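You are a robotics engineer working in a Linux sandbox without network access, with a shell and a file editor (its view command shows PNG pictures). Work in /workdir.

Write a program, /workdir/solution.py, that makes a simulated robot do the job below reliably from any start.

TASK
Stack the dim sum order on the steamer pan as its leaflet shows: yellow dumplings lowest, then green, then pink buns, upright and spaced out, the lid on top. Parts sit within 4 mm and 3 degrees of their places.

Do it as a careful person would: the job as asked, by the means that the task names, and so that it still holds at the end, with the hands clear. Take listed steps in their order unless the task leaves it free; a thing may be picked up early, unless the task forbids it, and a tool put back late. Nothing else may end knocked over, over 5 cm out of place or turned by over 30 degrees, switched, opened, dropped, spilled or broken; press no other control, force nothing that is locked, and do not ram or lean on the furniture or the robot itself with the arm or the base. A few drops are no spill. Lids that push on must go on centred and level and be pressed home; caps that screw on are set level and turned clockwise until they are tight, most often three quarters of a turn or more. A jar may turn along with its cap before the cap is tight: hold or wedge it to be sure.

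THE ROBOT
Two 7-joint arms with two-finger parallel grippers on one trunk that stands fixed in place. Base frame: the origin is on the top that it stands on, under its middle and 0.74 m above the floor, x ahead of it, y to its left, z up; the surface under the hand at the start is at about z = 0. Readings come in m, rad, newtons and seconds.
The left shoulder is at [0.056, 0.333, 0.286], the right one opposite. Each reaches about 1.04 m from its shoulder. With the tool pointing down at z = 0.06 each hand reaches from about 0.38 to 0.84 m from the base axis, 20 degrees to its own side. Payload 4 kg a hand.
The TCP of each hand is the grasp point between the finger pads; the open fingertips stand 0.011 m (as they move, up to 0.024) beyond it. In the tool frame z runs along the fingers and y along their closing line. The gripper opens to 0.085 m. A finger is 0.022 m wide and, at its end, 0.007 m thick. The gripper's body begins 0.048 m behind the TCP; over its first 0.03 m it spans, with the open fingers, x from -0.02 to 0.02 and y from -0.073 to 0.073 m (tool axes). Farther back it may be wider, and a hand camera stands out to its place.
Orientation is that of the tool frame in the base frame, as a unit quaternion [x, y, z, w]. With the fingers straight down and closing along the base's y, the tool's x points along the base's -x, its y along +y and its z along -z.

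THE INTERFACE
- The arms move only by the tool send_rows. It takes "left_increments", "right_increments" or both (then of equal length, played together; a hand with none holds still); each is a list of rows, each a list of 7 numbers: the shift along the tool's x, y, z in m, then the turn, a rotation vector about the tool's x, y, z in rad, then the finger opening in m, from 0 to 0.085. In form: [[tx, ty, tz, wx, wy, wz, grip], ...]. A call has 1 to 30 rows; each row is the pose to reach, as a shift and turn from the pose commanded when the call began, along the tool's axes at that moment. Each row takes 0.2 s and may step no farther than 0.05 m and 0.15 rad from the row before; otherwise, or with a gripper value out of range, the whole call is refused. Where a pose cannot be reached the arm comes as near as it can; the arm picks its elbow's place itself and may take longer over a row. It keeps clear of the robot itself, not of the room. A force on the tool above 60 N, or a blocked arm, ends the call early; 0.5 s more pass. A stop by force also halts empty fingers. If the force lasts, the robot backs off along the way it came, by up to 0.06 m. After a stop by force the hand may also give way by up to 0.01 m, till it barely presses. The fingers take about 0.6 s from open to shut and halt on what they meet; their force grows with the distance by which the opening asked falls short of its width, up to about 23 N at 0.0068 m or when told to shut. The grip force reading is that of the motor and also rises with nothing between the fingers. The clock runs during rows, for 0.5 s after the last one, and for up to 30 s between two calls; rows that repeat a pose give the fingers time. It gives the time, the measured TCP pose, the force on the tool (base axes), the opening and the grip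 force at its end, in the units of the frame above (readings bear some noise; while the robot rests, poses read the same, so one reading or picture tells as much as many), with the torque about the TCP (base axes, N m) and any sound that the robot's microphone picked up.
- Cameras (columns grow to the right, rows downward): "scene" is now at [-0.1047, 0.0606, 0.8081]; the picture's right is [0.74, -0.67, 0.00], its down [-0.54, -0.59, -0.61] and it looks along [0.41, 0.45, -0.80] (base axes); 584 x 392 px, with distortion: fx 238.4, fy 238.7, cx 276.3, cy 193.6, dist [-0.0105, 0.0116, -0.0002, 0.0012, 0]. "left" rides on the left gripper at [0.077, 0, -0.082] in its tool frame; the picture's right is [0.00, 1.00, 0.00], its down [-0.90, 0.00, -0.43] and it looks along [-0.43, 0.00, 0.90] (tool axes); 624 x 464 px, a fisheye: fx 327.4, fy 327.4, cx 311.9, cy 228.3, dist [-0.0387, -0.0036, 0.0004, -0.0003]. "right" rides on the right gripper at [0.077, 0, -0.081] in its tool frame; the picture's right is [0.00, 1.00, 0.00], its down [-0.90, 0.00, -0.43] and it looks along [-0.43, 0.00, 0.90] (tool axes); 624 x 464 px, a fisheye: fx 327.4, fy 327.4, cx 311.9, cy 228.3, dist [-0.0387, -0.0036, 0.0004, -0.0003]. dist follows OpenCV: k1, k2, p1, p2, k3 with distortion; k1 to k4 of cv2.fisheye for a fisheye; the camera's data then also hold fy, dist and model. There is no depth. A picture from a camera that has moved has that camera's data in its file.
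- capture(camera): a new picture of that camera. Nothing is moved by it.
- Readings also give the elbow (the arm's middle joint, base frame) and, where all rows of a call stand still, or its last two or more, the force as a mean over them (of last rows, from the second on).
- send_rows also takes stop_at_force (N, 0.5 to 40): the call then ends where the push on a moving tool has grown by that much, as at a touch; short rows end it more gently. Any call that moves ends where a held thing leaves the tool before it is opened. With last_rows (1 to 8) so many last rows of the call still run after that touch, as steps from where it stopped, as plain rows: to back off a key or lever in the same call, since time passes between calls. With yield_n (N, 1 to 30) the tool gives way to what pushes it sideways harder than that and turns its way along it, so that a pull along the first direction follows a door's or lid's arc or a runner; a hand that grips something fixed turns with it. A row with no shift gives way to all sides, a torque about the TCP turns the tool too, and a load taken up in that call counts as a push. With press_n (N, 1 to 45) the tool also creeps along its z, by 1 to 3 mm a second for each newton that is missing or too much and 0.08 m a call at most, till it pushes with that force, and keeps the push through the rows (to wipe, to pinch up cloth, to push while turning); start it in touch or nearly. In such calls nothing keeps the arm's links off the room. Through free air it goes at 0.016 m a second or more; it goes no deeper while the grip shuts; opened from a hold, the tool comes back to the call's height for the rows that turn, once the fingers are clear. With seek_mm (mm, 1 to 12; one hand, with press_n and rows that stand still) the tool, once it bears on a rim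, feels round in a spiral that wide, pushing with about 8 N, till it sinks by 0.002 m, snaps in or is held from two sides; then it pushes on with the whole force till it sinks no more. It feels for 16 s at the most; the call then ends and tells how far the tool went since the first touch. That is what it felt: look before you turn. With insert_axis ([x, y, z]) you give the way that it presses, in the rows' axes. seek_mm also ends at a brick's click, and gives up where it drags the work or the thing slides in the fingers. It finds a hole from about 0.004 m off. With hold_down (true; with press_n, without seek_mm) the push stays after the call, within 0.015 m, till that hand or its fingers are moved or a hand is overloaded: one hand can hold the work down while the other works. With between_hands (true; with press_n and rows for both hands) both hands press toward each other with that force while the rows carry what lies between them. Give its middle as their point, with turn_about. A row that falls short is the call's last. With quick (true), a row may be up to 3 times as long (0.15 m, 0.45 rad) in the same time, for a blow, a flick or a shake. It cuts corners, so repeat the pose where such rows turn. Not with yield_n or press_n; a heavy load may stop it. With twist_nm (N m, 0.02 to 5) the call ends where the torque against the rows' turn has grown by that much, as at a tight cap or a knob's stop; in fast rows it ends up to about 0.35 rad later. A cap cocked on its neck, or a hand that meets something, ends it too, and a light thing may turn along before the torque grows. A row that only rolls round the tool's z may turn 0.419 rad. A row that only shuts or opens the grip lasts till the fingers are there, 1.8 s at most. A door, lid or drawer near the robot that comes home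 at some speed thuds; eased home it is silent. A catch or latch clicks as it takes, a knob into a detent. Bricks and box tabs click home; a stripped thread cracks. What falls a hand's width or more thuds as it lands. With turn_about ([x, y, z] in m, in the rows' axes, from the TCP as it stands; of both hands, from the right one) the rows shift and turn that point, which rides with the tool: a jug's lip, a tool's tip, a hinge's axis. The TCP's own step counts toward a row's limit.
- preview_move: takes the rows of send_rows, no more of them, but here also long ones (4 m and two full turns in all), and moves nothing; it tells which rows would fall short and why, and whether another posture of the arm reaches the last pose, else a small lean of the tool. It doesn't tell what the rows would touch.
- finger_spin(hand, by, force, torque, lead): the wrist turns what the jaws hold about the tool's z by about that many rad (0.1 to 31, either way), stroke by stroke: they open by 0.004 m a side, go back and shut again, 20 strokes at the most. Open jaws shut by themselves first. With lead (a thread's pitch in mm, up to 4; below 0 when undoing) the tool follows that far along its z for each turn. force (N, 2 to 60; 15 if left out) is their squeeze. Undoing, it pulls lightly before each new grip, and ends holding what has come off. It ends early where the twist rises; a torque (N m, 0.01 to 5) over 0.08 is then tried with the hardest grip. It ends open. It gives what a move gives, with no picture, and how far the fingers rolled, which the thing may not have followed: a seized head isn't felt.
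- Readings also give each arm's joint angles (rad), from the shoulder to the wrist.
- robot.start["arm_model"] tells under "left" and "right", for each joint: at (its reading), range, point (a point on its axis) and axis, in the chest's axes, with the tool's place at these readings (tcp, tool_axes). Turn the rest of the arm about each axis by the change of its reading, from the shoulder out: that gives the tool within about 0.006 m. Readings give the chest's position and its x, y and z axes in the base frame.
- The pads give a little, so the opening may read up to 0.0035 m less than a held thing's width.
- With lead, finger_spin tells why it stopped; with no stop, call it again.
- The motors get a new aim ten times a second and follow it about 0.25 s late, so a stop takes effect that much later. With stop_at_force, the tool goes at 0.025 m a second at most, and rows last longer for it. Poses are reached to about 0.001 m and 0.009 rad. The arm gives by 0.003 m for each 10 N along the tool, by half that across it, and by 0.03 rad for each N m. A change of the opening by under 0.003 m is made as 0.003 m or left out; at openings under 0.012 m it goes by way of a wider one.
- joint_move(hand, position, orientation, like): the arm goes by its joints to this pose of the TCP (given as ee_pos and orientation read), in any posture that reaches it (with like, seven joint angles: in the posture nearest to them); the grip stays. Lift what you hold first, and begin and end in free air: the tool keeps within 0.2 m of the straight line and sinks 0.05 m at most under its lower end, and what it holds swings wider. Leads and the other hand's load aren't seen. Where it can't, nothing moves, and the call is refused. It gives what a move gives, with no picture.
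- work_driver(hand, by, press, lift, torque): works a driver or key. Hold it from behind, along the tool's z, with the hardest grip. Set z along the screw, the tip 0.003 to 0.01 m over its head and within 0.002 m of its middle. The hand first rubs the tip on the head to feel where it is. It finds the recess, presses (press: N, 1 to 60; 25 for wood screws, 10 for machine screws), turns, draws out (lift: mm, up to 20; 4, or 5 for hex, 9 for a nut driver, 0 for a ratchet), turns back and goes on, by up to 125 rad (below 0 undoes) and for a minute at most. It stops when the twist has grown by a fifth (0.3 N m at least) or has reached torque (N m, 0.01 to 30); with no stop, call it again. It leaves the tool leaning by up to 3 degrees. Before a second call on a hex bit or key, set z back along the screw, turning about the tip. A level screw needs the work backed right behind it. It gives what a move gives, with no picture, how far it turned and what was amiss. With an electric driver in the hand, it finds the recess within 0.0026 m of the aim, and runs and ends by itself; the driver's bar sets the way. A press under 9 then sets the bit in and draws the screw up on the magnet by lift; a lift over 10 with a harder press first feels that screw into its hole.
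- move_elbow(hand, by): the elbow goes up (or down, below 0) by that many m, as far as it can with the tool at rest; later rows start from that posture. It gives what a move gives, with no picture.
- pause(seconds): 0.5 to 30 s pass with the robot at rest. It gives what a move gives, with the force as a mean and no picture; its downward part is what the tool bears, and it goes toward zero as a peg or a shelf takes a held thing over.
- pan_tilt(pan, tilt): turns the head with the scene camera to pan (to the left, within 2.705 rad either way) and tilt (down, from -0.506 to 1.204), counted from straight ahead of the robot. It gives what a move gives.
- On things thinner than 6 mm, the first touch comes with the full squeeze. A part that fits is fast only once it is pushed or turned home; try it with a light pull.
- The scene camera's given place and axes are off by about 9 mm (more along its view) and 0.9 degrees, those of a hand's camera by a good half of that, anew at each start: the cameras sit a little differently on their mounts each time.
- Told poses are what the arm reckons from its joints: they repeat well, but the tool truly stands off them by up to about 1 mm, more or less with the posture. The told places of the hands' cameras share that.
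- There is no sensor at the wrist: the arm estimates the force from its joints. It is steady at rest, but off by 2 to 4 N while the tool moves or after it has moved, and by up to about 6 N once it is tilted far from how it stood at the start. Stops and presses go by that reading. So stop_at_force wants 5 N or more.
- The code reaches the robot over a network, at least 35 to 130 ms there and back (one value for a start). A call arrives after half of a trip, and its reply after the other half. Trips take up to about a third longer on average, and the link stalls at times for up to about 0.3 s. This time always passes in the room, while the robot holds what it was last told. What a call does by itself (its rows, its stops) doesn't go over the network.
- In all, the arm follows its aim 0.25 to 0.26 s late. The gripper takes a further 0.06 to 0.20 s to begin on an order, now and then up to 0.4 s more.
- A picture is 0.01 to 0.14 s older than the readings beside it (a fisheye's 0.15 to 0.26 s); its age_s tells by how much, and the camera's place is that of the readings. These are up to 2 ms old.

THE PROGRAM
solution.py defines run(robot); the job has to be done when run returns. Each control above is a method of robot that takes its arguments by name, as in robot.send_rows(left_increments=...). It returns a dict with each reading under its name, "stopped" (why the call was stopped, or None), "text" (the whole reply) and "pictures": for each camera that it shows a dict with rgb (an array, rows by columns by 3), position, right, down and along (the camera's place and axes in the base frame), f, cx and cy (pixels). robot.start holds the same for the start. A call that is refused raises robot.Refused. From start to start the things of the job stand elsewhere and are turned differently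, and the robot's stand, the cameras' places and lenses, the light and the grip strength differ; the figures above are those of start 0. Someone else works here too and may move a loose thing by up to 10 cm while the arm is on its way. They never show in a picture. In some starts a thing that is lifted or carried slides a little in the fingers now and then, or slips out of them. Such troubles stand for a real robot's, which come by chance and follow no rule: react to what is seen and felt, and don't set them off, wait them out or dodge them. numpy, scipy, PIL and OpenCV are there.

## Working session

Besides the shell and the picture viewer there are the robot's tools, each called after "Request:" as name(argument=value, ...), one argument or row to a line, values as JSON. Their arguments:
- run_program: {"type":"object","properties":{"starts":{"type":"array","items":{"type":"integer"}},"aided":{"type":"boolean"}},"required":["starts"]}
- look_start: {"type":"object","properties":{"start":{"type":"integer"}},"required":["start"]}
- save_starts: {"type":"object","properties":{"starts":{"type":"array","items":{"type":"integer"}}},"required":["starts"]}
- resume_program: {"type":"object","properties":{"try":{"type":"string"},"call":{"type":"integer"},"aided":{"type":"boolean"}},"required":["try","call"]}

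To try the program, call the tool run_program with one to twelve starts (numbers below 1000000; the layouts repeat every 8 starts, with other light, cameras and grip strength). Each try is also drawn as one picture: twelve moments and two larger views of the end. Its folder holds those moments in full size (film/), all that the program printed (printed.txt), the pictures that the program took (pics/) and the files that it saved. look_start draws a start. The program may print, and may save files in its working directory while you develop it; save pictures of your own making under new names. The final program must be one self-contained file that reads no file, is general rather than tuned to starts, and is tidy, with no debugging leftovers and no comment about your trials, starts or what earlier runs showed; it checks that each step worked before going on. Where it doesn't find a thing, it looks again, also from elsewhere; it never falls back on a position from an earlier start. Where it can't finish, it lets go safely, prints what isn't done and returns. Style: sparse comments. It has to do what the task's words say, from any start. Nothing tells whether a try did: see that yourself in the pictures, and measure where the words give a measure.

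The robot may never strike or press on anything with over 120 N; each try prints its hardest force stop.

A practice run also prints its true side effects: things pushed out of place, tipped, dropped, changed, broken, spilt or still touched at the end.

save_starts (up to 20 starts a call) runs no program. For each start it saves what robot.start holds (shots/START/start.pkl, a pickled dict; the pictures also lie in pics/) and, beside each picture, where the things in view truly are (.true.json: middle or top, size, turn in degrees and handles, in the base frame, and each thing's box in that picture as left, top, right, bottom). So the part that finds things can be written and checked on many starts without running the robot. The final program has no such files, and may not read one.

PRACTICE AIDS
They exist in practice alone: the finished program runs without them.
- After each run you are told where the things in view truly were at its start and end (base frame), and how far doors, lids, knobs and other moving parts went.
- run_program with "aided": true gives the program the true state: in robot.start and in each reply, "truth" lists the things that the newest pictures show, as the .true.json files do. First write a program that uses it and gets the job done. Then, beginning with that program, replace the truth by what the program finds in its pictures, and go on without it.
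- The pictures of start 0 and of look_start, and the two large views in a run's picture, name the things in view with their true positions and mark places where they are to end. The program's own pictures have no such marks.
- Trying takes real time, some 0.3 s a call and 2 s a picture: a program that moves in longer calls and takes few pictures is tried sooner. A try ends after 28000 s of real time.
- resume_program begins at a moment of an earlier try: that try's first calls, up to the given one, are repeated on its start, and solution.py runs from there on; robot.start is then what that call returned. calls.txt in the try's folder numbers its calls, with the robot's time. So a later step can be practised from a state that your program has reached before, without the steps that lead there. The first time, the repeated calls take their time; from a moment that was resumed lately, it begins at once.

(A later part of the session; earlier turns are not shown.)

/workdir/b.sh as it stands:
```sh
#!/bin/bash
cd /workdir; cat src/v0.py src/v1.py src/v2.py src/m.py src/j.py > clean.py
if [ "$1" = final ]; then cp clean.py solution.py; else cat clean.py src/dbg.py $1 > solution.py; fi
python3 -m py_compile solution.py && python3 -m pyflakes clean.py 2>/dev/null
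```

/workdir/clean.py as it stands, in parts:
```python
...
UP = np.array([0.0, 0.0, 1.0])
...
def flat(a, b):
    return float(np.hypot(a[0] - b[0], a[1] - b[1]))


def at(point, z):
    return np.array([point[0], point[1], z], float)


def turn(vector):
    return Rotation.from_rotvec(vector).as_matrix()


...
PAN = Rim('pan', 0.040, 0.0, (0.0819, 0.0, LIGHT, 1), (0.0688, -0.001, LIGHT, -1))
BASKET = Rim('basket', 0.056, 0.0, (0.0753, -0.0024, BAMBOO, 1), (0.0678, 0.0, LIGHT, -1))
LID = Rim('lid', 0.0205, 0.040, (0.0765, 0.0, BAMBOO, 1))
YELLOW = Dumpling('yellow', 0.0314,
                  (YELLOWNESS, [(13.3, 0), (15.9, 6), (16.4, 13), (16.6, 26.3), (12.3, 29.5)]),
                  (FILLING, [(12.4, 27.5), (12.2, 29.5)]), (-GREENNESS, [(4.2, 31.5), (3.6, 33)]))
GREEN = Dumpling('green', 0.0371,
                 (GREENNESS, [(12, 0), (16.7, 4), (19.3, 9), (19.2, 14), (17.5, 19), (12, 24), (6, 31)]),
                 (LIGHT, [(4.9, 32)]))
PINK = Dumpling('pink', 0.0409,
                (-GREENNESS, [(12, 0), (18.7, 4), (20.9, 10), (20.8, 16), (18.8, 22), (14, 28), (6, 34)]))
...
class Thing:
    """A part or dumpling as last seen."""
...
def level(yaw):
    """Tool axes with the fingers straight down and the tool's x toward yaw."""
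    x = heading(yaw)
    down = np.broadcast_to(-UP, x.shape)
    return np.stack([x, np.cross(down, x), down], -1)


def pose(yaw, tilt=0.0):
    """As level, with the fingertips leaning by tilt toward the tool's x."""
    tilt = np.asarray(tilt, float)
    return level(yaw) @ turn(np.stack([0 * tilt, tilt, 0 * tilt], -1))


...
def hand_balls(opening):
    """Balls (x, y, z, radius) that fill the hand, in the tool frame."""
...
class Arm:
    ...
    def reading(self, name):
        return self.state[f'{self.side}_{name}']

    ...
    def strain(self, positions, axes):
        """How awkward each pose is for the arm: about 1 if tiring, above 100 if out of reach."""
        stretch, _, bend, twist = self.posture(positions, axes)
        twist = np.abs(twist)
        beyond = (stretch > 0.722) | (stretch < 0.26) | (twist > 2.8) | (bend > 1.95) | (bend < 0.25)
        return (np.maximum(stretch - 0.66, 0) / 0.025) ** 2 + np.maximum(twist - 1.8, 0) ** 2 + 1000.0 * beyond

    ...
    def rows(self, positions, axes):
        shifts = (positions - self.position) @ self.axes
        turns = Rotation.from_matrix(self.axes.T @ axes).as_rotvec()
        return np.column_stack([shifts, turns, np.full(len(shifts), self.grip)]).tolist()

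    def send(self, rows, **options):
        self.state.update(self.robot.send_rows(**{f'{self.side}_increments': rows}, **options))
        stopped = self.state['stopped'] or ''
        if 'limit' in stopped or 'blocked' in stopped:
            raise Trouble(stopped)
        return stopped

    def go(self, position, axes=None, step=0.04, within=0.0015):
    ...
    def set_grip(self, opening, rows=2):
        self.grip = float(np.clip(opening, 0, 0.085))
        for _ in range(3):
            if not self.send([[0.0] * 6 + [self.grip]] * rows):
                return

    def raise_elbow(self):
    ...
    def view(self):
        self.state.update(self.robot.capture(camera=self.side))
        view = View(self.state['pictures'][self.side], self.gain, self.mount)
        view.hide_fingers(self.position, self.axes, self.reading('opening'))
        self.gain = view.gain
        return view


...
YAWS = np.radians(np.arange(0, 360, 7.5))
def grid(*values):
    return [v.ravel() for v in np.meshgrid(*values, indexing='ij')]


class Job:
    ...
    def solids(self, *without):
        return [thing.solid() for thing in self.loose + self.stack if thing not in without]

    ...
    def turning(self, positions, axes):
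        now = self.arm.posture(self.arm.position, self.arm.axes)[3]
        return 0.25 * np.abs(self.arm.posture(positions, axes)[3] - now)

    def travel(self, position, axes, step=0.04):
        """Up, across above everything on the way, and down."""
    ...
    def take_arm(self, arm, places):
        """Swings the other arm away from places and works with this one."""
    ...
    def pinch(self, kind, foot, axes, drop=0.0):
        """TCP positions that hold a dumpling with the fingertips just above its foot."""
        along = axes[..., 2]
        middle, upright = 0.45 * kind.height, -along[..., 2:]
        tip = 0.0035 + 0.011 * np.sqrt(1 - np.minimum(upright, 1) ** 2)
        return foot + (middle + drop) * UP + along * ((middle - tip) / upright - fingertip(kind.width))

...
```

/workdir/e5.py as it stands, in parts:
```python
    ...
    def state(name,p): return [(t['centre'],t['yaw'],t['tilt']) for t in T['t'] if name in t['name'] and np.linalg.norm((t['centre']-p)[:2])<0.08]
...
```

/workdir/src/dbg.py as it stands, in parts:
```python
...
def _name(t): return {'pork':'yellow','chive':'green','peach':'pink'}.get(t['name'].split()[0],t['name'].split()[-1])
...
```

Request:
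run_program(
  starts=[8,10,36,38,43,44],
  aided=true,
)

```text
start 8: the program crashed; ended at 332 s after 249 calls; force stops 0; side effects: dimsum pork2 broken; dimsum pork3 broken; dimsum tray is still touched; dimsum chive1 is still touched; picture: runs/013_start8/film.png
truly, at the start (base frame, m): dim sum basket middle [0.548, 0.223, 0.04], turned 82.0 degrees; pork dumpling middle [0.657, 0.729, 0.03], turned 82.0 degrees; pork dumpling middle [0.606, 0.811, 0.03], turned 132.0 degrees; pork dumpling middle [0.544, 0.82, 0.03], turned -178.0 degrees; pork dumpling middle [0.411, 0.764, 0.03], turned -128.0 degrees; dim sum basket middle [0.375, 0.238, 0.04], turned 82.0 degrees; chive dumpling middle [0.667, 0.803, 0.032], turned 82.0 degrees; chive dumpling middle [0.534, 0.747, 0.032], turned 132.0 degrees; chive dumpling middle [0.421, 0.837, 0.032], turned -178.0 degrees; dim sum basket middle [0.399, 0.411, 0.04], turned 82.0 degrees; peach bun middle [0.595, 0.738, 0.034], turned 82.0 degrees; peach bun middle [0.472, 0.755, 0.034], turned 132.0 degrees; peach bun middle [0.483, 0.828, 0.034], turned -178.0 degrees; dim sum lid middle [0.424, 0.614, 0.042], turned 82.0 degrees; staff t-shirt middle [0.261, 0.004, 0.044], its own corners (two of the hem, then the upper outer ends) [[0.356, -0.001, 0.004], [0.248, -0.014, 0.002], [0.359, 0.121, 0.012], [0.322, -0.065, 0.001]], the middle of its top edge [0.156, 0.051, 0.005], 12% lying open; dim sum leaflet middle [0.221, 0.59, 0.133], turned 82.0 degrees
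truly, at the end (base frame, m): dim sum basket middle [0.548, 0.223, 0.04], turned 82.0 degrees; pork dumpling middle [0.656, 0.73, 0.03], turned 76.0 degrees; pork dumpling middle [0.607, 0.811, 0.03], turned 129.0 degrees; pork dumpling middle [0.548, 0.824, 0.03], turned -179.0 degrees; pork dumpling middle [0.41, 0.764, 0.03], turned -135.0 degrees; dim sum basket middle [0.375, 0.238, 0.04], turned 82.0 degrees; chive dumpling middle [0.668, 0.806, 0.031], turned 80.0 degrees; chive dumpling middle [0.534, 0.747, 0.031], turned 132.0 degrees; dim sum basket middle [0.399, 0.411, 0.04], turned 82.0 degrees; peach bun middle [0.595, 0.738, 0.033], turned 82.0 degrees; peach bun middle [0.473, 0.755, 0.033], turned 132.0 degrees; peach bun middle [0.483, 0.828, 0.033], turned -178.0 degrees; dim sum lid middle [0.424, 0.614, 0.042], turned 82.0 degrees; dim sum tray middle [0.539, 0.783, 0.018], turned 82.0 degrees; steamer pan middle [0.56, 0.5, 0.032], turned 82.0 degrees; dim sum board middle [0.5, 0.508, 0.006], turned 82.0 degrees
y1 3.5 2.6/8.3 3.5/1.7 3.5/1.3cc 3.1/0.8
y2 5.0 4.5/1.3c 4.1/0.9c 4.9/1.6 4.5/1.4
y3 6.500000000000001 4.9/3.3c 3.5/0.1cM 7.9/19.1<[0, 0, -8],0>M 6.2/1.8
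y4 2.0 1.8/1.7 1.8/1.8c 1.4/0.9 2.6/1.1
Traceback (most recent call last):
  File "solution.py", line 1268, in run
    arm.go(p+.0008*UP,A,.005,within=.001); arm.set_grip(k.width+.008)
    ~~~~~~^^^^^^^^^^^^^^^^^^^^^^^^^^^^^^^
  File "solution.py", line 586, in go
    raise Trouble(f'the {self.side} hand cannot reach {np.round(position, 3)}')
<run_path>.Trouble: the left hand cannot reach [0.661 0.8   0.046]

start 10: the program ran to its end; ended at 653 s after 506 calls; force stops 0; side effects: dimsum pork1 broken; dimsum pork2 broken; dimsum pork3 broken; dimsum chive1 broken; dimsum chive2 broken; dimsum chive3 broken; picture: runs/013_start10/film.png
truly, at the start (base frame, m): dim sum basket middle [0.581, 0.152, 0.04], turned 78.0 degrees; pork dumpling middle [0.725, 0.649, 0.03], turned 78.0 degrees; pork dumpling middle [0.68, 0.734, 0.03], turned 128.0 degrees; pork dumpling middle [0.619, 0.747, 0.03], turned 178.0 degrees; pork dumpling middle [0.482, 0.701, 0.03], turned -132.0 degrees; dim sum basket middle [0.409, 0.179, 0.04], turned 78.0 degrees; chive dumpling middle [0.74, 0.721, 0.032], turned 78.0 degrees; chive dumpling middle [0.604, 0.675, 0.032], turned 128.0 degrees; chive dumpling middle [0.498, 0.773, 0.032], turned 178.0 degrees; dim sum basket middle [0.445, 0.35, 0.04], turned 78.0 degrees; peach bun middle [0.664, 0.662, 0.034], turned 78.0 degrees; peach bun middle [0.543, 0.688, 0.034], turned 128.0 degrees; peach bun middle [0.558, 0.76, 0.034], turned 178.0 degrees; dim sum lid middle [0.485, 0.551, 0.042], turned 78.0 degrees; folded staff t-shirt middle [0.388, -0.334, 0.029], turned 79.0 degrees; folded staff t-shirt middle [0.395, -0.329, 0.01], turned 77.0 degrees
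truly, at the end (base frame, m): dim sum basket middle [0.581, 0.152, 0.04], turned 78.0 degrees; pork dumpling middle [0.726, 0.645, 0.03], turned 73.0 degrees; pork dumpling middle [0.685, 0.731, 0.03], turned 128.0 degrees; pork dumpling middle [0.622, 0.747, 0.03], turned -179.0 degrees; pork dumpling middle [0.486, 0.706, 0.03], turned -140.0 degrees; dim sum basket middle [0.409, 0.179, 0.04], turned 78.0 degrees; chive dumpling middle [0.749, 0.715, 0.032], turned 80.0 degrees; chive dumpling middle [0.603, 0.674, 0.032], turned 130.0 degrees; chive dumpling middle [0.498, 0.773, 0.032], turned 174.0 degrees; dim sum basket middle [0.445, 0.35, 0.04], turned 78.0 degrees; peach bun middle [0.667, 0.66, 0.034], turned 81.0 degrees; peach bun middle [0.545, 0.687, 0.034], turned 131.0 degrees; peach bun middle [0.561, 0.76, 0.034], turned 173.0 degrees; dim sum lid middle [0.485, 0.551, 0.042], turned 78.0 degrees; dim sum tray middle [0.611, 0.711, 0.018], turned 78.0 degrees; dim sum board middle [0.553, 0.439, 0.006], turned 78.0 degrees
y1 3.5 2.6/1.0 3.1/1.1c 3.9/2.0 3.9/2.8
y2 5.0 4.1/0.8cc 4.5/0.4c 4.1/0.1 4.1/1.0
y3 6.500000000000001 5.4/0.6<[2, -1, 0],1>cc 6.2/1.1<[-1, -1, -3],1> 7.9/19.3<[0, 0, -9],2>M 8.9/16.4<[1, 0, -5],0>M
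y4 2.0 2.2/1.5<[-2, -2, -2],0>M 1.4/0.0<[7, 7, -12],0>c LOST
g1 3.5 2.7/1.1<[2, 0, 0],0>c 6.2/15.3<[1, -1, -4],0>M 3.5/2.0<[2, -2, -1],0> 3.1/1.8
g2 5.0 4.3/2.6<[0, -1, -3],0> 4.3/0.7ccc 4.8/1.3 5.2/2.1
g3 6.500000000000001 6.2/2.5cc 5.8/1.4cc 5.8/2.4 5.8/1.6<[-1, 0, -2],2>
p1 2.0 1.2/1.7 1.2/0.1M 1.2/1.5 1.2/0.4c
p2 3.5 2.5/2.2 2.9/0.8cc 6.9/14.3<[0, -1, -3],1>M 3.3/1.5
p3 5.0 4.2/1.4ccc 3.7/1.1cc 3.7/1.3c 4.2/1.6c
strength 16.7

start 36: the program ran to its end; ended at 682 s after 530 calls; force stops 0; side effects: dimsum pork2 broken; dimsum pork3 broken; dimsum pork4 broken; dimsum chive2 broken; picture: runs/013_start36/film.png
truly, at the start (base frame, m): dim sum basket middle [0.572, 0.184, 0.04], turned 78.0 degrees; pork dumpling middle [0.716, 0.681, 0.03], turned 78.0 degrees; pork dumpling middle [0.671, 0.766, 0.03], turned 128.0 degrees; pork dumpling middle [0.611, 0.779, 0.03], turned 178.0 degrees; pork dumpling middle [0.474, 0.733, 0.03], turned -132.0 degrees; dim sum basket middle [0.4, 0.211, 0.04], turned 78.0 degrees; chive dumpling middle [0.732, 0.753, 0.032], turned 78.0 degrees; chive dumpling middle [0.595, 0.707, 0.032], turned 128.0 degrees; chive dumpling middle [0.489, 0.805, 0.032], turned 178.0 degrees; dim sum basket middle [0.436, 0.382, 0.04], turned 78.0 degrees; peach bun middle [0.656, 0.694, 0.034], turned 78.0 degrees; peach bun middle [0.534, 0.72, 0.034], turned 128.0 degrees; peach bun middle [0.55, 0.792, 0.034], turned 178.0 degrees; dim sum lid middle [0.476, 0.583, 0.042], turned 78.0 degrees; dim sum leaflet middle [0.259, 0.617, 0.133], turned 72.0 degrees; staff t-shirt middle [0.27, -0.015, 0.044], its own corners (two of the hem, then the upper outer ends) [[0.364, -0.026, 0.004], [0.255, -0.031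, 0.002], [0.375, 0.095, 0.012], [0.325, -0.088, 0.001]], the middle of its top edge [0.168, 0.04, 0.005], 12% lying open
truly, at the end (base frame, m): dim sum basket middle [0.572, 0.184, 0.04], turned 78.0 degrees; pork dumpling middle [0.719, 0.68, 0.03], turned 78.0 degrees; pork dumpling middle [0.672, 0.765, 0.03], turned 134.0 degrees; pork dumpling middle [0.611, 0.779, 0.03], turned 175.0 degrees; pork dumpling middle [0.476, 0.733, 0.03], turned -133.0 degrees; dim sum basket middle [0.4, 0.211, 0.04], turned 78.0 degrees; chive dumpling middle [0.732, 0.755, 0.032], turned 79.0 degrees; chive dumpling middle [0.595, 0.704, 0.032], turned 130.0 degrees; chive dumpling middle [0.489, 0.805, 0.032], turned 174.0 degrees; dim sum basket middle [0.436, 0.382, 0.04], turned 78.0 degrees; peach bun middle [0.655, 0.695, 0.034], turned 79.0 degrees; peach bun middle [0.534, 0.721, 0.034], turned 130.0 degrees; peach bun middle [0.551, 0.793, 0.034], turned -179.0 degrees; dim sum lid middle [0.476, 0.583, 0.042], turned 78.0 degrees; dim sum tray middle [0.603, 0.743, 0.018], turned 78.0 degrees; dim sum leaflet middle [0.259, 0.617, 0.133], turned 72.0 degrees
y1 5.0 4.3/4.2 4.3/3.7 3.8/3.5 3.8/3.6
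y2 6.500000000000001 5.7/4.8 5.5/3.5 6.7/0.1cc 6.7/0.7<[-1, -1, -12],0>
y3 2.0 1.9/0.0<[0, 0, -12],0>c 1.9/0.0<[0, -1, -13],0> 1.9/0.0<[0, 0, -11],0> 1.9/0.1<[0, 0, -11],0>
y4 3.5 3.1/0.5c 3.1/0.3 3.8/0.4 3.3/1.0
g1 5.0 4.2/3.8 4.0/3.0 4.2/3.8 4.2/3.6
g2 6.500000000000001 5.9/4.3 5.9/0.3c 7.1/2.2 6.4/1.0
g3 2.0 1.8/0.7 1.8/1.4 1.6/1.2 3.0/1.4
p1 3.5 3.2/4.2 2.0/1.5c 3.2/2.7 3.7/3.1
p2 5.0 3.7/3.4<[0, 0, -2],1> 3.7/3.2 4.2/3.6 4.2/3.3
p3 6.500000000000001 5.4/4.2 5.6/3.8 5.6/3.6 5.6/3.4
strength 32.3

start 38: the program ran to its end; ended at 690 s after 529 calls; force stops 0; side effects: dimsum pork1 broken; dimsum pork3 broken; dimsum pork4 broken; dimsum chive1 broken; dimsum peach2 broken; picture: runs/013_start38/film.png
truly, at the start (base frame, m): dim sum basket middle [0.6, 0.128, 0.04], turned 81.0 degrees; pork dumpling middle [0.717, 0.632, 0.03], turned 81.0 degrees; pork dumpling middle [0.668, 0.715, 0.03], turned 131.0 degrees; pork dumpling middle [0.606, 0.725, 0.03], turned -179.0 degrees; pork dumpling middle [0.472, 0.671, 0.03], turned -129.0 degrees; dim sum basket middle [0.426, 0.146, 0.04], turned 81.0 degrees; chive dumpling middle [0.729, 0.705, 0.032], turned 81.0 degrees; chive dumpling middle [0.595, 0.652, 0.032], turned 131.0 degrees; chive dumpling middle [0.484, 0.744, 0.032], turned -179.0 degrees; dim sum basket middle [0.454, 0.319, 0.04], turned 81.0 degrees; peach bun middle [0.656, 0.642, 0.034], turned 81.0 degrees; peach bun middle [0.533, 0.661, 0.034], turned 131.0 degrees; peach bun middle [0.545, 0.734, 0.034], turned -179.0 degrees; dim sum lid middle [0.483, 0.522, 0.042], turned 81.0 degrees; folded staff t-shirt middle [0.433, -0.367, 0.029], turned 82.0 degrees; folded staff t-shirt middle [0.439, -0.362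, 0.01], turned 80.0 degrees
truly, at the end (base frame, m): dim sum basket middle [0.6, 0.128, 0.04], turned 81.0 degrees; pork dumpling middle [0.719, 0.634, 0.03], turned 81.0 degrees; pork dumpling middle [0.668, 0.716, 0.03], turned 131.0 degrees; pork dumpling middle [0.606, 0.725, 0.03], turned -178.0 degrees; pork dumpling middle [0.469, 0.672, 0.03], turned -133.0 degrees; dim sum basket middle [0.426, 0.146, 0.04], turned 81.0 degrees; chive dumpling middle [0.729, 0.705, 0.032], turned 80.0 degrees; chive dumpling middle [0.594, 0.649, 0.032], turned 138.0 degrees; chive dumpling middle [0.483, 0.745, 0.032], turned 174.0 degrees; dim sum basket middle [0.454, 0.319, 0.04], turned 81.0 degrees; peach bun middle [0.658, 0.642, 0.034], turned 87.0 degrees; peach bun middle [0.534, 0.662, 0.034], turned 131.0 degrees; peach bun middle [0.546, 0.735, 0.034], turned 177.0 degrees; dim sum lid middle [0.483, 0.522, 0.042], turned 81.0 degrees; dim sum tray middle [0.601, 0.688, 0.018], turned 81.0 degrees; dim sum board middle [0.557, 0.414, 0.006], turned 81.0 degrees
y1 6.500000000000001 5.9/2.4c 5.9/0.5c 6.1/1.4 6.1/1.3
y2 2.0 1.5/1.9 2.1/2.4 1.7/1.7 1.5/1.1
y3 3.5 3.5/0.4c 3.0/1.5 3.0/0.8 2.6/0.4
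y4 5.0 3.9/5.5 4.1/1.0c 8.3/24.0<[-1, 0, -12],0>M 5.0/1.1
g1 6.500000000000001 5.4/0.9c 6.3/1.6 6.7/2.0 6.3/2.2
g2 2.0 1.5/0.7c 3.4/2.1 1.0/0.9 1.9/0.8
g3 3.5 3.9/3.2 3.9/3.7 3.9/3.4 4.3/3.1
p1 5.0 4.8/3.4 4.6/2.7 4.2/1.3 5.3/2.9<[-1, 0, -2],0>
p2 6.500000000000001 5.7/0.4c 6.6/1.4 6.1/0.9 6.1/1.0
p3 2.0 1.7/1.1 1.3/1.0 2.4/1.8 1.3/1.2
strength 32.5

start 43: the program ran to its end; ended at 667 s after 513 calls; force stops 0; side effects: dimsum pork1 broken; dimsum pork3 broken; dimsum chive1 broken; picture: runs/013_start43/film.png
truly, at the start (base frame, m): dim sum basket middle [0.574, 0.185, 0.04], turned 80.0 degrees; pork dumpling middle [0.702, 0.686, 0.03], turned 80.0 degrees; pork dumpling middle [0.655, 0.77, 0.03], turned 130.0 degrees; pork dumpling middle [0.594, 0.781, 0.03], turned 180.0 degrees; pork dumpling middle [0.458, 0.731, 0.03], turned -130.0 degrees; dim sum basket middle [0.401, 0.207, 0.04], turned 80.0 degrees; chive dumpling middle [0.716, 0.759, 0.032], turned 80.0 degrees; chive dumpling middle [0.58, 0.709, 0.032], turned 130.0 degrees; chive dumpling middle [0.472, 0.803, 0.032], turned 180.0 degrees; dim sum basket middle [0.432, 0.379, 0.04], turned 80.0 degrees; peach bun middle [0.641, 0.697, 0.034], turned 80.0 degrees; peach bun middle [0.519, 0.72, 0.034], turned 130.0 degrees; peach bun middle [0.533, 0.792, 0.034], turned 180.0 degrees; dim sum lid middle [0.466, 0.581, 0.042], turned 80.0 degrees; staff t-shirt middle [0.278, -0.023, 0.044], its own corners (two of the hem, then the upper outer ends) [[0.372, -0.031, 0.004], [0.264, -0.04, 0.002], [0.38, 0.09, 0.012], [0.336, -0.094, 0.001]], the middle of its top edge [0.175, 0.029, 0.005], 12% lying open; dim sum leaflet middle [0.248, 0.59, 0.133], turned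 79.0 degrees
truly, at the end (base frame, m): dim sum basket middle [0.574, 0.185, 0.04], turned 80.0 degrees; pork dumpling middle [0.703, 0.686, 0.03], turned 79.0 degrees; pork dumpling middle [0.656, 0.768, 0.03], turned 130.0 degrees; pork dumpling middle [0.594, 0.782, 0.03], turned -178.0 degrees; pork dumpling middle [0.457, 0.731, 0.03], turned -135.0 degrees; dim sum basket middle [0.401, 0.207, 0.04], turned 80.0 degrees; chive dumpling middle [0.716, 0.759, 0.032], turned 77.0 degrees; chive dumpling middle [0.58, 0.711, 0.032], turned 138.0 degrees; chive dumpling middle [0.474, 0.802, 0.032], turned 174.0 degrees; dim sum basket middle [0.432, 0.379, 0.04], turned 80.0 degrees; peach bun middle [0.641, 0.697, 0.034], turned 79.0 degrees; peach bun middle [0.516, 0.722, 0.034], turned 138.0 degrees; peach bun middle [0.533, 0.793, 0.034], turned 174.0 degrees; dim sum lid middle [0.466, 0.581, 0.042], turned 80.0 degrees; dim sum tray middle [0.587, 0.745, 0.018], turned 80.0 degrees; dim sum board middle [0.537, 0.471, 0.006], turned 80.0 degrees
y1 3.5 3.0/0.2 3.0/0.9 3.0/0.5 3.7/0.8
y2 5.0 3.3/5.0 3.0/4.0 3.3/4.8 3.0/3.9
y3 6.500000000000001 5.1/5.8 5.5/3.2 5.5/2.3 5.5/2.7
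y4 2.0 1.5/1.0 3.0/1.7 1.9/0.7 1.5/0.9
g1 3.5 2.2/3.1 2.2/2.4 2.2/2.4 2.5/0.2cc
g2 5.0 4.0/4.6 4.3/2.4cc 4.3/2.5 4.3/2.3
g3 6.500000000000001 5.1/5.5 5.4/4.6 5.4/2.6c 5.8/2.9
p1 2.0 1.3/1.2 3.5/4.6 3.5/2.5<[-1, 0, -2],0> 1.3/1.2
p2 3.5 2.7/1.5 2.4/1.6 3.5/1.2 2.7/1.0<[-1, 0, -3],2>
p3 5.0 3.8/1.8 4.2/1.5 4.5/2.3 4.2/2.1
strength 32.7

start 44: the program ran to its end; ended at 700 s after 524 calls; force stops 0; side effects: dimsum pork1 broken; dimsum pork2 broken; dimsum pork4 broken; dimsum chive1 broken; dimsum chive2 broken; dimsum peach2 broken; picture: runs/013_start44/film.png
truly, at the start (base frame, m): dim sum basket middle [0.572, 0.184, 0.04], turned 78.0 degrees; pork dumpling middle [0.716, 0.681, 0.03], turned 78.0 degrees; pork dumpling middle [0.671, 0.766, 0.03], turned 128.0 degrees; pork dumpling middle [0.611, 0.779, 0.03], turned 178.0 degrees; pork dumpling middle [0.474, 0.733, 0.03], turned -132.0 degrees; dim sum basket middle [0.4, 0.211, 0.04], turned 78.0 degrees; chive dumpling middle [0.732, 0.753, 0.032], turned 78.0 degrees; chive dumpling middle [0.595, 0.707, 0.032], turned 128.0 degrees; chive dumpling middle [0.489, 0.805, 0.032], turned 178.0 degrees; dim sum basket middle [0.436, 0.382, 0.04], turned 78.0 degrees; peach bun middle [0.656, 0.694, 0.034], turned 78.0 degrees; peach bun middle [0.534, 0.72, 0.034], turned 128.0 degrees; peach bun middle [0.55, 0.792, 0.034], turned 178.0 degrees; dim sum lid middle [0.476, 0.583, 0.042], turned 78.0 degrees; dim sum leaflet middle [0.259, 0.617, 0.133], turned 72.0 degrees; staff t-shirt middle [0.27, -0.015, 0.044], its own corners (two of the hem, then the upper outer ends) [[0.364, -0.026, 0.004], [0.255, -0.031, 0.002], [0.375, 0.095, 0.012], [0.325, -0.088, 0.001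]], the middle of its top edge [0.168, 0.04, 0.005], 12% lying open
truly, at the end (base frame, m): dim sum basket middle [0.572, 0.184, 0.04], turned 78.0 degrees; pork dumpling middle [0.716, 0.685, 0.03], turned 80.0 degrees; pork dumpling middle [0.674, 0.766, 0.03], turned 130.0 degrees; pork dumpling middle [0.609, 0.784, 0.03], turned 174.0 degrees; pork dumpling middle [0.472, 0.734, 0.03], turned -135.0 degrees; dim sum basket middle [0.4, 0.211, 0.04], turned 78.0 degrees; chive dumpling middle [0.734, 0.75, 0.032], turned 78.0 degrees; chive dumpling middle [0.592, 0.705, 0.032], turned 131.0 degrees; chive dumpling middle [0.492, 0.805, 0.032], turned 174.0 degrees; dim sum basket middle [0.436, 0.382, 0.04], turned 78.0 degrees; peach bun middle [0.656, 0.695, 0.034], turned 77.0 degrees; peach bun middle [0.536, 0.721, 0.034], turned 132.0 degrees; peach bun middle [0.551, 0.793, 0.034], turned 174.0 degrees; dim sum lid middle [0.476, 0.583, 0.042], turned 78.0 degrees; dim sum tray middle [0.603, 0.743, 0.018], turned 78.0 degrees; dim sum leaflet middle [0.259, 0.617, 0.133], turned 72.0 degrees
y1 5.0 4.7/1.0c 7.1/26.4<[1, 1, -12],0>M 4.9/0.8 4.9/0.5
y2 6.500000000000001 5.5/5.7 6.3/1.1c 6.3/0.3 6.3/0.3
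y3 2.0 1.7/0.9 3.0/1.9 1.7/1.1 3.0/1.6
y4 3.5 3.0/3.2 3.0/1.0c 3.0/0.2c 2.5/0.6
g1 5.0 4.4/1.8c 4.7/1.1c 5.5/1.8 5.5/2.1
g2 6.500000000000001 6.3/1.0c 5.8/0.7c 5.5/0.8 6.3/0.9
g3 2.0 1.2/0.8c 2.0/0.6 2.0/1.2 1.5/0.4
p1 3.5 2.6/1.1c 2.6/0.7c 3.4/2.4 3.4/2.6
p2 5.0 5.8/4.9c 5.0/3.6 4.2/1.2c 4.4/1.9
p3 6.500000000000001 6.6/2.5ccc 5.8/0.8cc 6.1/1.4 5.8/0.7c
strength 29.4
```

```bash
cd /workdir && cat > e9.py <<'E'

def run(robot):
    job=Job(robot); arm=job.arms[0]
    def g(ops,dz=0):
        t=job.state['time_s']; arm.send([[0,0,dz,0,0,0,o] for o in ops]); return arm.reading('opening'),job.state['time_s']-t
    g([0]*4); print('strength',arm.reading('grip_force'),arm.reading('opening'))
    for mode in ('1row','2row','move'):
        for step in (1,1.4,1.6,2,2.5,3,3.3,4,4.5,5.5,6.5):
            out=[]
            for rep in range(4):
                top=.034+rep*.00213
                g([top+.01]); a,_=g([top]*2); o=top-step*1e-3
                b,dt=g([o]) if mode=='1row' else g([o,o]) if mode=='2row' else g([o,o],.0003*(-1)**rep)
                out.append('%+.1f>%+.1f(%.1f)'%((a-top)*1e3,(b-o)*1e3,dt))
            print(mode,step,' '.join(out))
    out=[]
    for o in np.arange(.036,.030,-.0005): out.append('%.1f:%.1f'%(o*1e3,g([o])[0]*1e3))
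    print(out)
E
./b.sh e9.py
```

```text
(no output)
```

Request:
run_program(
  starts=[10,43],
  aided=true,
)

```text
start 10: the program ran to its end; ended at 442 s after 409 calls; force stops 0; side effects: none; picture: runs/014_start10/film.png
truly, at the start (base frame, m): dim sum basket middle [0.581, 0.152, 0.04], turned 78.0 degrees; pork dumpling middle [0.725, 0.649, 0.03], turned 78.0 degrees; pork dumpling middle [0.68, 0.734, 0.03], turned 128.0 degrees; pork dumpling middle [0.619, 0.747, 0.03], turned 178.0 degrees; pork dumpling middle [0.482, 0.701, 0.03], turned -132.0 degrees; dim sum basket middle [0.409, 0.179, 0.04], turned 78.0 degrees; chive dumpling middle [0.74, 0.721, 0.032], turned 78.0 degrees; chive dumpling middle [0.604, 0.675, 0.032], turned 128.0 degrees; chive dumpling middle [0.498, 0.773, 0.032], turned 178.0 degrees; dim sum basket middle [0.445, 0.35, 0.04], turned 78.0 degrees; peach bun middle [0.664, 0.662, 0.034], turned 78.0 degrees; peach bun middle [0.543, 0.688, 0.034], turned 128.0 degrees; peach bun middle [0.558, 0.76, 0.034], turned 178.0 degrees; dim sum lid middle [0.485, 0.551, 0.042], turned 78.0 degrees; folded staff t-shirt middle [0.388, -0.334, 0.029], turned 79.0 degrees; folded staff t-shirt middle [0.395, -0.329, 0.01], turned 77.0 degrees
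truly, at the end (base frame, m): dim sum basket middle [0.581, 0.152, 0.04], turned 78.0 degrees; pork dumpling middle [0.725, 0.649, 0.03], turned 78.0 degrees; pork dumpling middle [0.68, 0.734, 0.03], turned 128.0 degrees; pork dumpling middle [0.619, 0.747, 0.03], turned 178.0 degrees; pork dumpling middle [0.482, 0.701, 0.03], turned -132.0 degrees; dim sum basket middle [0.409, 0.179, 0.04], turned 78.0 degrees; chive dumpling middle [0.74, 0.721, 0.032], turned 78.0 degrees; chive dumpling middle [0.604, 0.675, 0.032], turned 128.0 degrees; chive dumpling middle [0.498, 0.773, 0.032], turned 178.0 degrees; dim sum basket middle [0.445, 0.35, 0.04], turned 78.0 degrees; peach bun middle [0.664, 0.662, 0.034], turned 78.0 degrees; peach bun middle [0.543, 0.688, 0.034], turned 128.0 degrees; peach bun middle [0.558, 0.76, 0.034], turned 178.0 degrees; dim sum lid middle [0.485, 0.551, 0.042], turned 78.0 degrees; folded staff t-shirt middle [0.388, -0.334, 0.029], turned 79.0 degrees; folded staff t-shirt middle [0.395, -0.329, 0.01], turned 77.0 degrees
strength 18.7 0.0
1row 1 +0.4>+1.4(0.8) +0.2>+1.2(0.8) +0.1>+1.1(0.8) -0.1>+0.9(0.7)
1row 1.4 +0.4>+1.8(0.7) +0.2>+1.6(0.7) +0.1>+1.5(0.8) -0.1>+1.3(0.7)
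1row 1.6 +0.4>-0.9(1.3) +0.2>-0.9(1.2) +0.1>+1.7(0.8) -0.1>+1.5(0.7)
1row 2 +0.4>-0.7(0.8) +0.2>-0.9(1.2) +0.1>-1.0(0.8) -0.1>-1.2(1.2)
1row 2.5 +0.4>-0.2(1.3) +0.2>-0.4(1.2) +0.1>-0.5(1.3) -0.1>-0.7(1.4)
1row 3 +0.4>+0.3(1.2) +0.2>+0.1(1.3) -0.3>+0.0(1.2) -0.5>-0.2(1.2)
1row 3.3 +0.0>+0.6(1.3) -0.2>+0.4(1.2) -0.3>+0.3(1.3) -0.5>+0.1(1.3)
1row 4 +0.0>-0.0(1.2) -0.2>-0.2(1.3) -0.3>-0.3(1.2) -0.5>-0.5(1.3)
1row 4.5 +0.0>+0.5(0.9) -0.2>+0.3(1.0) -0.3>+0.2(1.0) +0.3>+0.0(0.9)
1row 5.5 +0.0>+0.3(1.0) -0.2>+0.3(1.0) +0.6>+0.0(1.0) +0.3>+0.0(0.9)
1row 6.5 -0.4>-0.0(1.0) -0.4>-0.0(0.9) +0.6>-0.3(1.0) +0.3>-0.3(0.9)
2row 1 -0.4>+0.6(1.0) +0.6>+1.6(0.9) +0.6>+1.6(1.0) +0.3>+1.3(0.9)
2row 1.4 -0.4>+1.0(1.0) +0.6>-1.1(0.9) +0.6>+2.0(1.0) +0.3>+1.7(0.9)
2row 1.6 -0.4>+1.2(1.0) +0.6>-0.9(1.0) +0.6>-1.0(1.0) +0.3>+1.9(1.0)
2row 2 -0.4>+1.6(0.9) +0.6>-0.5(1.0) +0.1>-0.6(1.0) -0.1>-0.8(0.9)
2row 2.5 +0.4>+0.0(1.0) +0.2>-0.0(0.9) +0.1>-0.1(1.0) -0.1>-0.3(1.0)
2row 3 +0.4>+0.5(0.9) +0.2>+0.5(1.0) +0.1>+0.0(0.9) -0.1>-0.2(1.0)
2row 3.3 +0.4>-0.3(0.9) +0.2>+0.4(1.0) +0.1>+0.3(0.9) -0.1>+0.1(0.9)
2row 4 +0.4>+0.4(1.2) +0.2>+0.2(1.1) +0.1>+0.1(1.0) -0.1>-0.5(1.0)
2row 4.5 +0.0>-0.3(1.2) -0.2>+0.3(1.2) -0.3>+0.2(1.1) -0.5>+0.0(1.2)
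2row 5.5 +0.0>-0.6(1.1) -0.2>+0.7(1.2) -0.3>+0.4(1.1) -0.5>+0.4(1.1)
2row 6.5 +0.0>+0.4(1.2) -0.2>+0.4(1.1) -0.3>+0.1(1.2) +0.3>+0.1(1.1)
move 1 +0.0>+1.0(0.9) -0.2>+0.8(1.0) -0.3>+0.7(1.1) +0.3>+1.3(1.1)
move 1.4 +0.0>+1.4(1.0) -0.2>+1.2(0.9) -0.3>+1.1(1.0) +0.3>-1.0(0.9)
move 1.6 +0.0>+1.6(1.0) -0.2>+1.4(0.9) -0.3>+1.3(1.0) +0.3>-0.8(0.9)
move 2 +0.0>-1.1(0.9) -0.2>+1.8(1.0) -0.3>+1.7(0.9) +0.3>-0.4(1.0)
move 2.5 +0.0>-0.6(0.9) -0.2>-0.8(1.0) +0.6>-0.1(0.9) +0.3>-0.3(1.5)
move 3 -0.4>-0.1(1.0) -0.4>-0.3(1.0) +0.6>+0.4(0.9) +0.3>+0.2(0.9)
move 3.3 -0.4>+0.2(1.0) +0.6>-0.0(0.9) +0.6>-0.1(1.0) +0.3>+0.5(1.0)
move 4 -0.4>-0.4(0.9) +0.2>+0.2(1.2) +0.1>+0.1(1.2) -0.1>-0.1(1.1)
move 4.5 +0.4>+0.1(1.2) +0.2>-0.1(1.1) +0.1>-0.2(1.2) -0.1>+0.4(1.1)
move 5.5 +0.4>-0.2(1.2) +0.2>-0.2(1.2) +0.1>-0.5(1.1) -0.1>+0.4(1.2)
move 6.5 +0.4>-0.2(1.2) +0.2>-0.4(1.2) +0.1>+0.5(1.1) -0.1>+0.5(1.2)
['36.0:37.2', '35.5:37.2', '35.0:34.4', '34.5:34.4', '34.0:34.4', '33.5:34.4', '33.0:34.4', '32.5:34.4', '32.0:31.3', '31.5:31.3', '31.0:31.3', '30.5:31.3']

start 43: the program ran to its end; ended at 440 s after 409 calls; force stops 0; side effects: none; picture: runs/014_start43/film.png
truly, at the start (base frame, m): dim sum basket middle [0.574, 0.185, 0.04], turned 80.0 degrees; pork dumpling middle [0.702, 0.686, 0.03], turned 80.0 degrees; pork dumpling middle [0.655, 0.77, 0.03], turned 130.0 degrees; pork dumpling middle [0.594, 0.781, 0.03], turned 180.0 degrees; pork dumpling middle [0.458, 0.731, 0.03], turned -130.0 degrees; dim sum basket middle [0.401, 0.207, 0.04], turned 80.0 degrees; chive dumpling middle [0.716, 0.759, 0.032], turned 80.0 degrees; chive dumpling middle [0.58, 0.709, 0.032], turned 130.0 degrees; chive dumpling middle [0.472, 0.803, 0.032], turned 180.0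 degrees; dim sum basket middle [0.432, 0.379, 0.04], turned 80.0 degrees; peach bun middle [0.641, 0.697, 0.034], turned 80.0 degrees; peach bun middle [0.519, 0.72, 0.034], turned 130.0 degrees; peach bun middle [0.533, 0.792, 0.034], turned 180.0 degrees; dim sum lid middle [0.466, 0.581, 0.042], turned 80.0 degrees; staff t-shirt middle [0.278, -0.023, 0.044], its own corners (two of the hem, then the upper outer ends) [[0.372, -0.031, 0.004], [0.264, -0.04, 0.002], [0.38, 0.09, 0.012], [0.336, -0.094, 0.001]], the middle of its top edge [0.175, 0.029, 0.005], 12% lying open; dim sum leaflet middle [0.248, 0.59, 0.133], turned 79.0 degrees
truly, at the end (base frame, m): dim sum basket middle [0.574, 0.185, 0.04], turned 80.0 degrees; pork dumpling middle [0.702, 0.686, 0.03], turned 80.0 degrees; pork dumpling middle [0.655, 0.77, 0.03], turned 130.0 degrees; pork dumpling middle [0.594, 0.781, 0.03], turned 180.0 degrees; pork dumpling middle [0.458, 0.731, 0.03], turned -130.0 degrees; dim sum basket middle [0.401, 0.207, 0.04], turned 80.0 degrees; chive dumpling middle [0.716, 0.759, 0.032], turned 80.0 degrees; chive dumpling middle [0.58, 0.709, 0.032], turned 130.0 degrees; chive dumpling middle [0.472, 0.803, 0.032], turned 180.0 degrees; dim sum basket middle [0.432, 0.379, 0.04], turned 80.0 degrees; peach bun middle [0.641, 0.697, 0.034], turned 80.0 degrees; peach bun middle [0.519, 0.72, 0.034], turned 130.0 degrees; peach bun middle [0.533, 0.792, 0.034], turned 180.0 degrees; dim sum lid middle [0.466, 0.581, 0.042], turned 80.0 degrees; staff t-shirt middle [0.278, -0.023, 0.044], its own corners (two of the hem, then the upper outer ends) [[0.372, -0.031, 0.004], [0.264, -0.04, 0.002], [0.38, 0.09, 0.012], [0.336, -0.094, 0.001]], the middle of its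 top edge [0.175, 0.029, 0.005], 12% lying open; dim sum leaflet middle [0.248, 0.59, 0.133], turned 79.0 degrees
strength 30.8 0.0
1row 1 +0.6>+1.6(0.7) +0.3>+1.3(0.8) +0.2>+1.2(0.8) -0.1>+0.9(0.7)
1row 1.4 +0.6>+2.0(0.8) +0.3>+1.7(0.8) +0.2>+1.6(0.8) -0.1>+1.3(0.7)
1row 1.6 +0.6>-0.7(1.3) +0.3>-1.0(1.3) +0.2>+1.8(0.7) -0.1>+1.5(0.7)
1row 2 +0.6>-0.3(1.3) +0.3>-0.6(1.3) +0.2>-0.7(1.2) -0.1>-1.0(1.3)
1row 2.5 +0.6>-0.2(1.3) +0.3>-0.5(1.3) +0.2>-0.5(1.2) -0.1>-0.8(1.3)
1row 3 +0.6>+0.3(1.3) +0.3>-0.0(1.2) +0.2>+0.0(1.2) -0.1>-0.3(1.3)
1row 3.3 +0.6>-0.5(1.2) +0.3>+0.3(1.2) +0.2>+0.3(0.8) -0.1>+0.0(1.2)
1row 4 +0.6>+0.2(0.9) +0.3>+0.3(0.8) +0.2>+0.3(1.3) -0.1>+0.0(1.2)
1row 4.5 -0.2>-0.3(1.0) -0.1>+0.4(1.0) -0.1>+0.0(0.9) -0.4>+0.1(1.0)
1row 5.5 -0.2>-0.4(1.0) -0.1>+0.7(1.1) -0.1>+0.3(1.0) -0.4>+0.4(1.0)
1row 6.5 -0.2>-0.1(0.9) -0.1>+0.3(0.9) -0.1>+0.2(1.0) -0.4>-0.1(1.0)
2row 1 -0.2>+0.8(0.9) -0.1>+0.9(1.0) -0.1>+0.9(1.0) -0.4>+0.6(0.9)
2row 1.4 -0.2>+1.2(0.9) -0.1>+1.3(1.0) -0.1>+1.3(1.0) -0.4>+1.0(0.9)
2row 1.6 -0.2>+1.4(0.9) -0.1>+1.5(1.0) -0.1>+1.5(1.0) -0.4>+1.2(0.9)
2row 2 -0.2>-0.7(0.9) -0.1>-1.0(1.0) -0.1>+1.9(1.0) -0.4>+1.6(0.9)
2row 2.5 -0.2>-0.2(0.9) -0.1>-0.5(1.0) -0.1>-0.5(1.0) -0.4>-0.8(0.9)
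2row 3 -0.2>-0.0(1.0) -0.1>-0.3(1.0) -0.1>-0.4(0.9) +0.3>+0.8(1.0)
2row 3.3 -0.2>+0.3(1.0) -0.1>-0.0(1.0) -0.1>-0.1(0.9) +0.3>-0.4(1.0)
2row 4 -0.2>-0.1(0.9) -0.1>-0.1(0.9) -0.1>-0.5(1.0) +0.3>+0.3(1.1)
2row 4.5 -0.2>+0.4(1.1) -0.1>+0.4(1.0) +0.6>+0.0(1.2) +0.3>+0.1(1.1)
2row 5.5 -0.2>+0.3(1.2) -0.1>+0.4(1.2) +0.6>+0.0(1.1) +0.3>+0.0(1.3)
2row 6.5 -0.5>+0.2(1.2) -0.5>-0.1(1.1) +0.6>-0.1(1.1) +0.3>-0.4(1.2)
move 1 -0.5>+0.5(1.0) -0.5>+0.5(1.0) +0.6>+1.6(0.9) +0.3>+1.3(1.0)
move 1.4 -0.5>+0.9(1.0) -0.5>+0.9(0.9) +0.6>+2.0(1.0) +0.3>+1.7(0.9)
move 1.6 -0.5>+1.1(0.9) -0.5>+1.1(1.0) +0.6>-1.1(0.9) +0.3>-1.4(0.9)
move 2 -0.5>+1.5(1.0) -0.5>+1.5(0.9) +0.6>-0.7(1.0) +0.3>-1.0(0.9)
move 2.5 -0.5>-0.5(0.9) +0.6>-0.1(1.0) +0.6>-0.2(1.0) +0.3>-0.5(0.9)
move 3 -0.5>-0.0(1.0) +0.6>+0.4(1.0) +0.6>+0.3(0.9) -0.1>+0.0(1.0)
move 3.3 -0.5>-0.5(1.0) +0.3>-0.4(0.9) +0.2>-0.4(1.1) -0.1>+0.3(1.0)
move 4 +0.6>+0.2(1.2) +0.3>+0.3(1.1) +0.2>+0.3(1.0) -0.1>+0.0(1.2)
move 4.5 +0.6>-0.0(1.1) +0.3>+0.1(1.3) +0.2>-0.3(1.2) -0.1>-0.3(1.1)
move 5.5 +0.6>-0.1(1.2) +0.3>-0.4(1.2) +0.2>-0.4(1.1) -0.1>+0.7(1.2)
move 6.5 +0.6>+0.2(1.2) +0.3>-0.4(1.1) +0.2>-0.5(1.2) -0.1>+0.7(1.2)
['36.0:34.6', '35.5:34.6', '35.0:34.6', '34.5:34.6', '34.0:34.6', '33.5:34.6', '33.0:34.6', '32.5:31.3', '32.0:31.3', '31.5:31.3', '31.0:31.3', '30.5:31.3']
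```

```bash
cd /workdir && ls runs/013_start44; cat > e8.py <<'E'

def run(robot):
    job=Job(robot); arm=job.arms[0]; rng=np.random.default_rng(int(np.asarray(robot.start['pictures']['scene']['rgb']).sum()))
    K={'yellow':YELLOW,'green':GREEN,'pink':PINK}
    job.take_arm(arm,[np.array([.55,.5,0])]); arm.go([.5,.62,.36],level(1.0),within=.02); arm.raise_elbow(); arm.view()
    arm.set_grip(0,4); S=arm.reading('grip_force'); arm.set_grip(.05)
    for t in job.state['truth']:
        n=_name(t); c=np.array(t['centre'])
        if n in K: job.loose.append(Thing(K[n],at(c,.016)))
        elif n=='lid': job.loose.append(Thing(LID,at(c,.0325)))
        elif n=='basket': job.loose.append(Thing(BASKET,at(c,.068)))
        elif n=='pan': job.loose.append(Thing(PAN,at(c,.052)))
    foods=[t for t in job.loose if isinstance(t.shape,Dumpling)]; off=rng.integers(60); cnt={}; REC=[]
    def cur(k,p):
        ts=[u for u in job.state['truth'] if _name(u)==k.name]
        u=min(ts,key=lambda u:flat(u['centre'],p)); return np.array(u['centre'])-UP*u['size'][2]/2,u['tilt']
    stops=[]; old=Arm.send
    def send(self,rows,**k):
        r=old(self,rows,**k)
        if r: stops.append('c' if not any(rows[0][:6]) else 'M')
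        return r
    Arm.send=send
    def one(o):
        arm.grip=o; arm.send([[0]*6+[o]]); return round((k.width-arm.reading('opening'))*1e3,1),arm.reading('grip_force')
    V=VARIANTS
    try:
      for i,f in enumerate(foods):
        k=f.shape; d,st=V[(i+off)%len(V)]; cnt[k.name]=cnt.get(k.name,0)+1
        yaws,leans=grid(YAWS,np.arange(0,.51,.05)); A=pose(yaws,leans); P=job.pinch(k,f.centre,A)
        cost=job.cost(P,A,hand_balls(k.width+.012),job.solids(f),.008)+job.turning(P,A)+arm.strain(P+.07*UP,A)+5*leans
        A0=A[cost.argmin()]; arm.grip=k.width+.012
        job.travel(job.pinch(k,f.centre,A0)+.06*UP,A0); arm.view()
        for rep in range(8 if k is YELLOW else 4):
            c,tilt=cur(k,f.centre); A=turn(rng.uniform(-.15,.15)*UP)@A0
            if tilt>5 or abs(c[2]-.016)>.003 or flat(c,f.centre)>.012: break
            p=job.pinch(k,at(c,.016)+rng.normal(0,.0005,3)*[1,1,0],A); stops.clear()
            arm.grip=k.width+.012; arm.go(p,A,.012,within=.0007)
            a=one(k.width+(st-d)*1e-3); stops.append('|'); b=one(k.width-d*1e-3)
            arm.go(p+.04*UP,A,.012,within=.004); b2=round((k.width-arm.reading('opening'))*1e3,1),arm.reading('grip_force'); z=cur(k,c)[0][2]-c[2]
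            if z>.02: arm.go(p+[-.04,-.03,.06],turn(.25*UP)@A,.03,within=.004)
            arm.go(p+.012*UP,A,.03,within=.001)
            c2,t2=cur(k,c); e=(c2-c-(arm.position-p))*1e3
            REC.append(dict(S=S,name=k.name[0]+str(cnt[k.name]),d=d,st=st,a=a,b=b,b2=b2,z=z,e=e,t=t2,stops=''.join(stops)))
            if e[2]<-8: arm.set_grip(k.width+.012); continue
            arm.go(p+.0008*UP,A,.005,within=.001); arm.set_grip(k.width+.008)
        arm.go(arm.position+.06*UP,within=.004)
    except Trouble as t: print(t)
    pickle.dump(REC,open('rec.pkl','wb'))
VARIANTS=[(1,3.2),(1.5,3.2),(2,3.2),(1,4.5),(1.5,4.5),(2,4.5)]
E
./b.sh e8.py
```

```text
calls.txt
film
film.png
pics
printed.txt
solution.py
```

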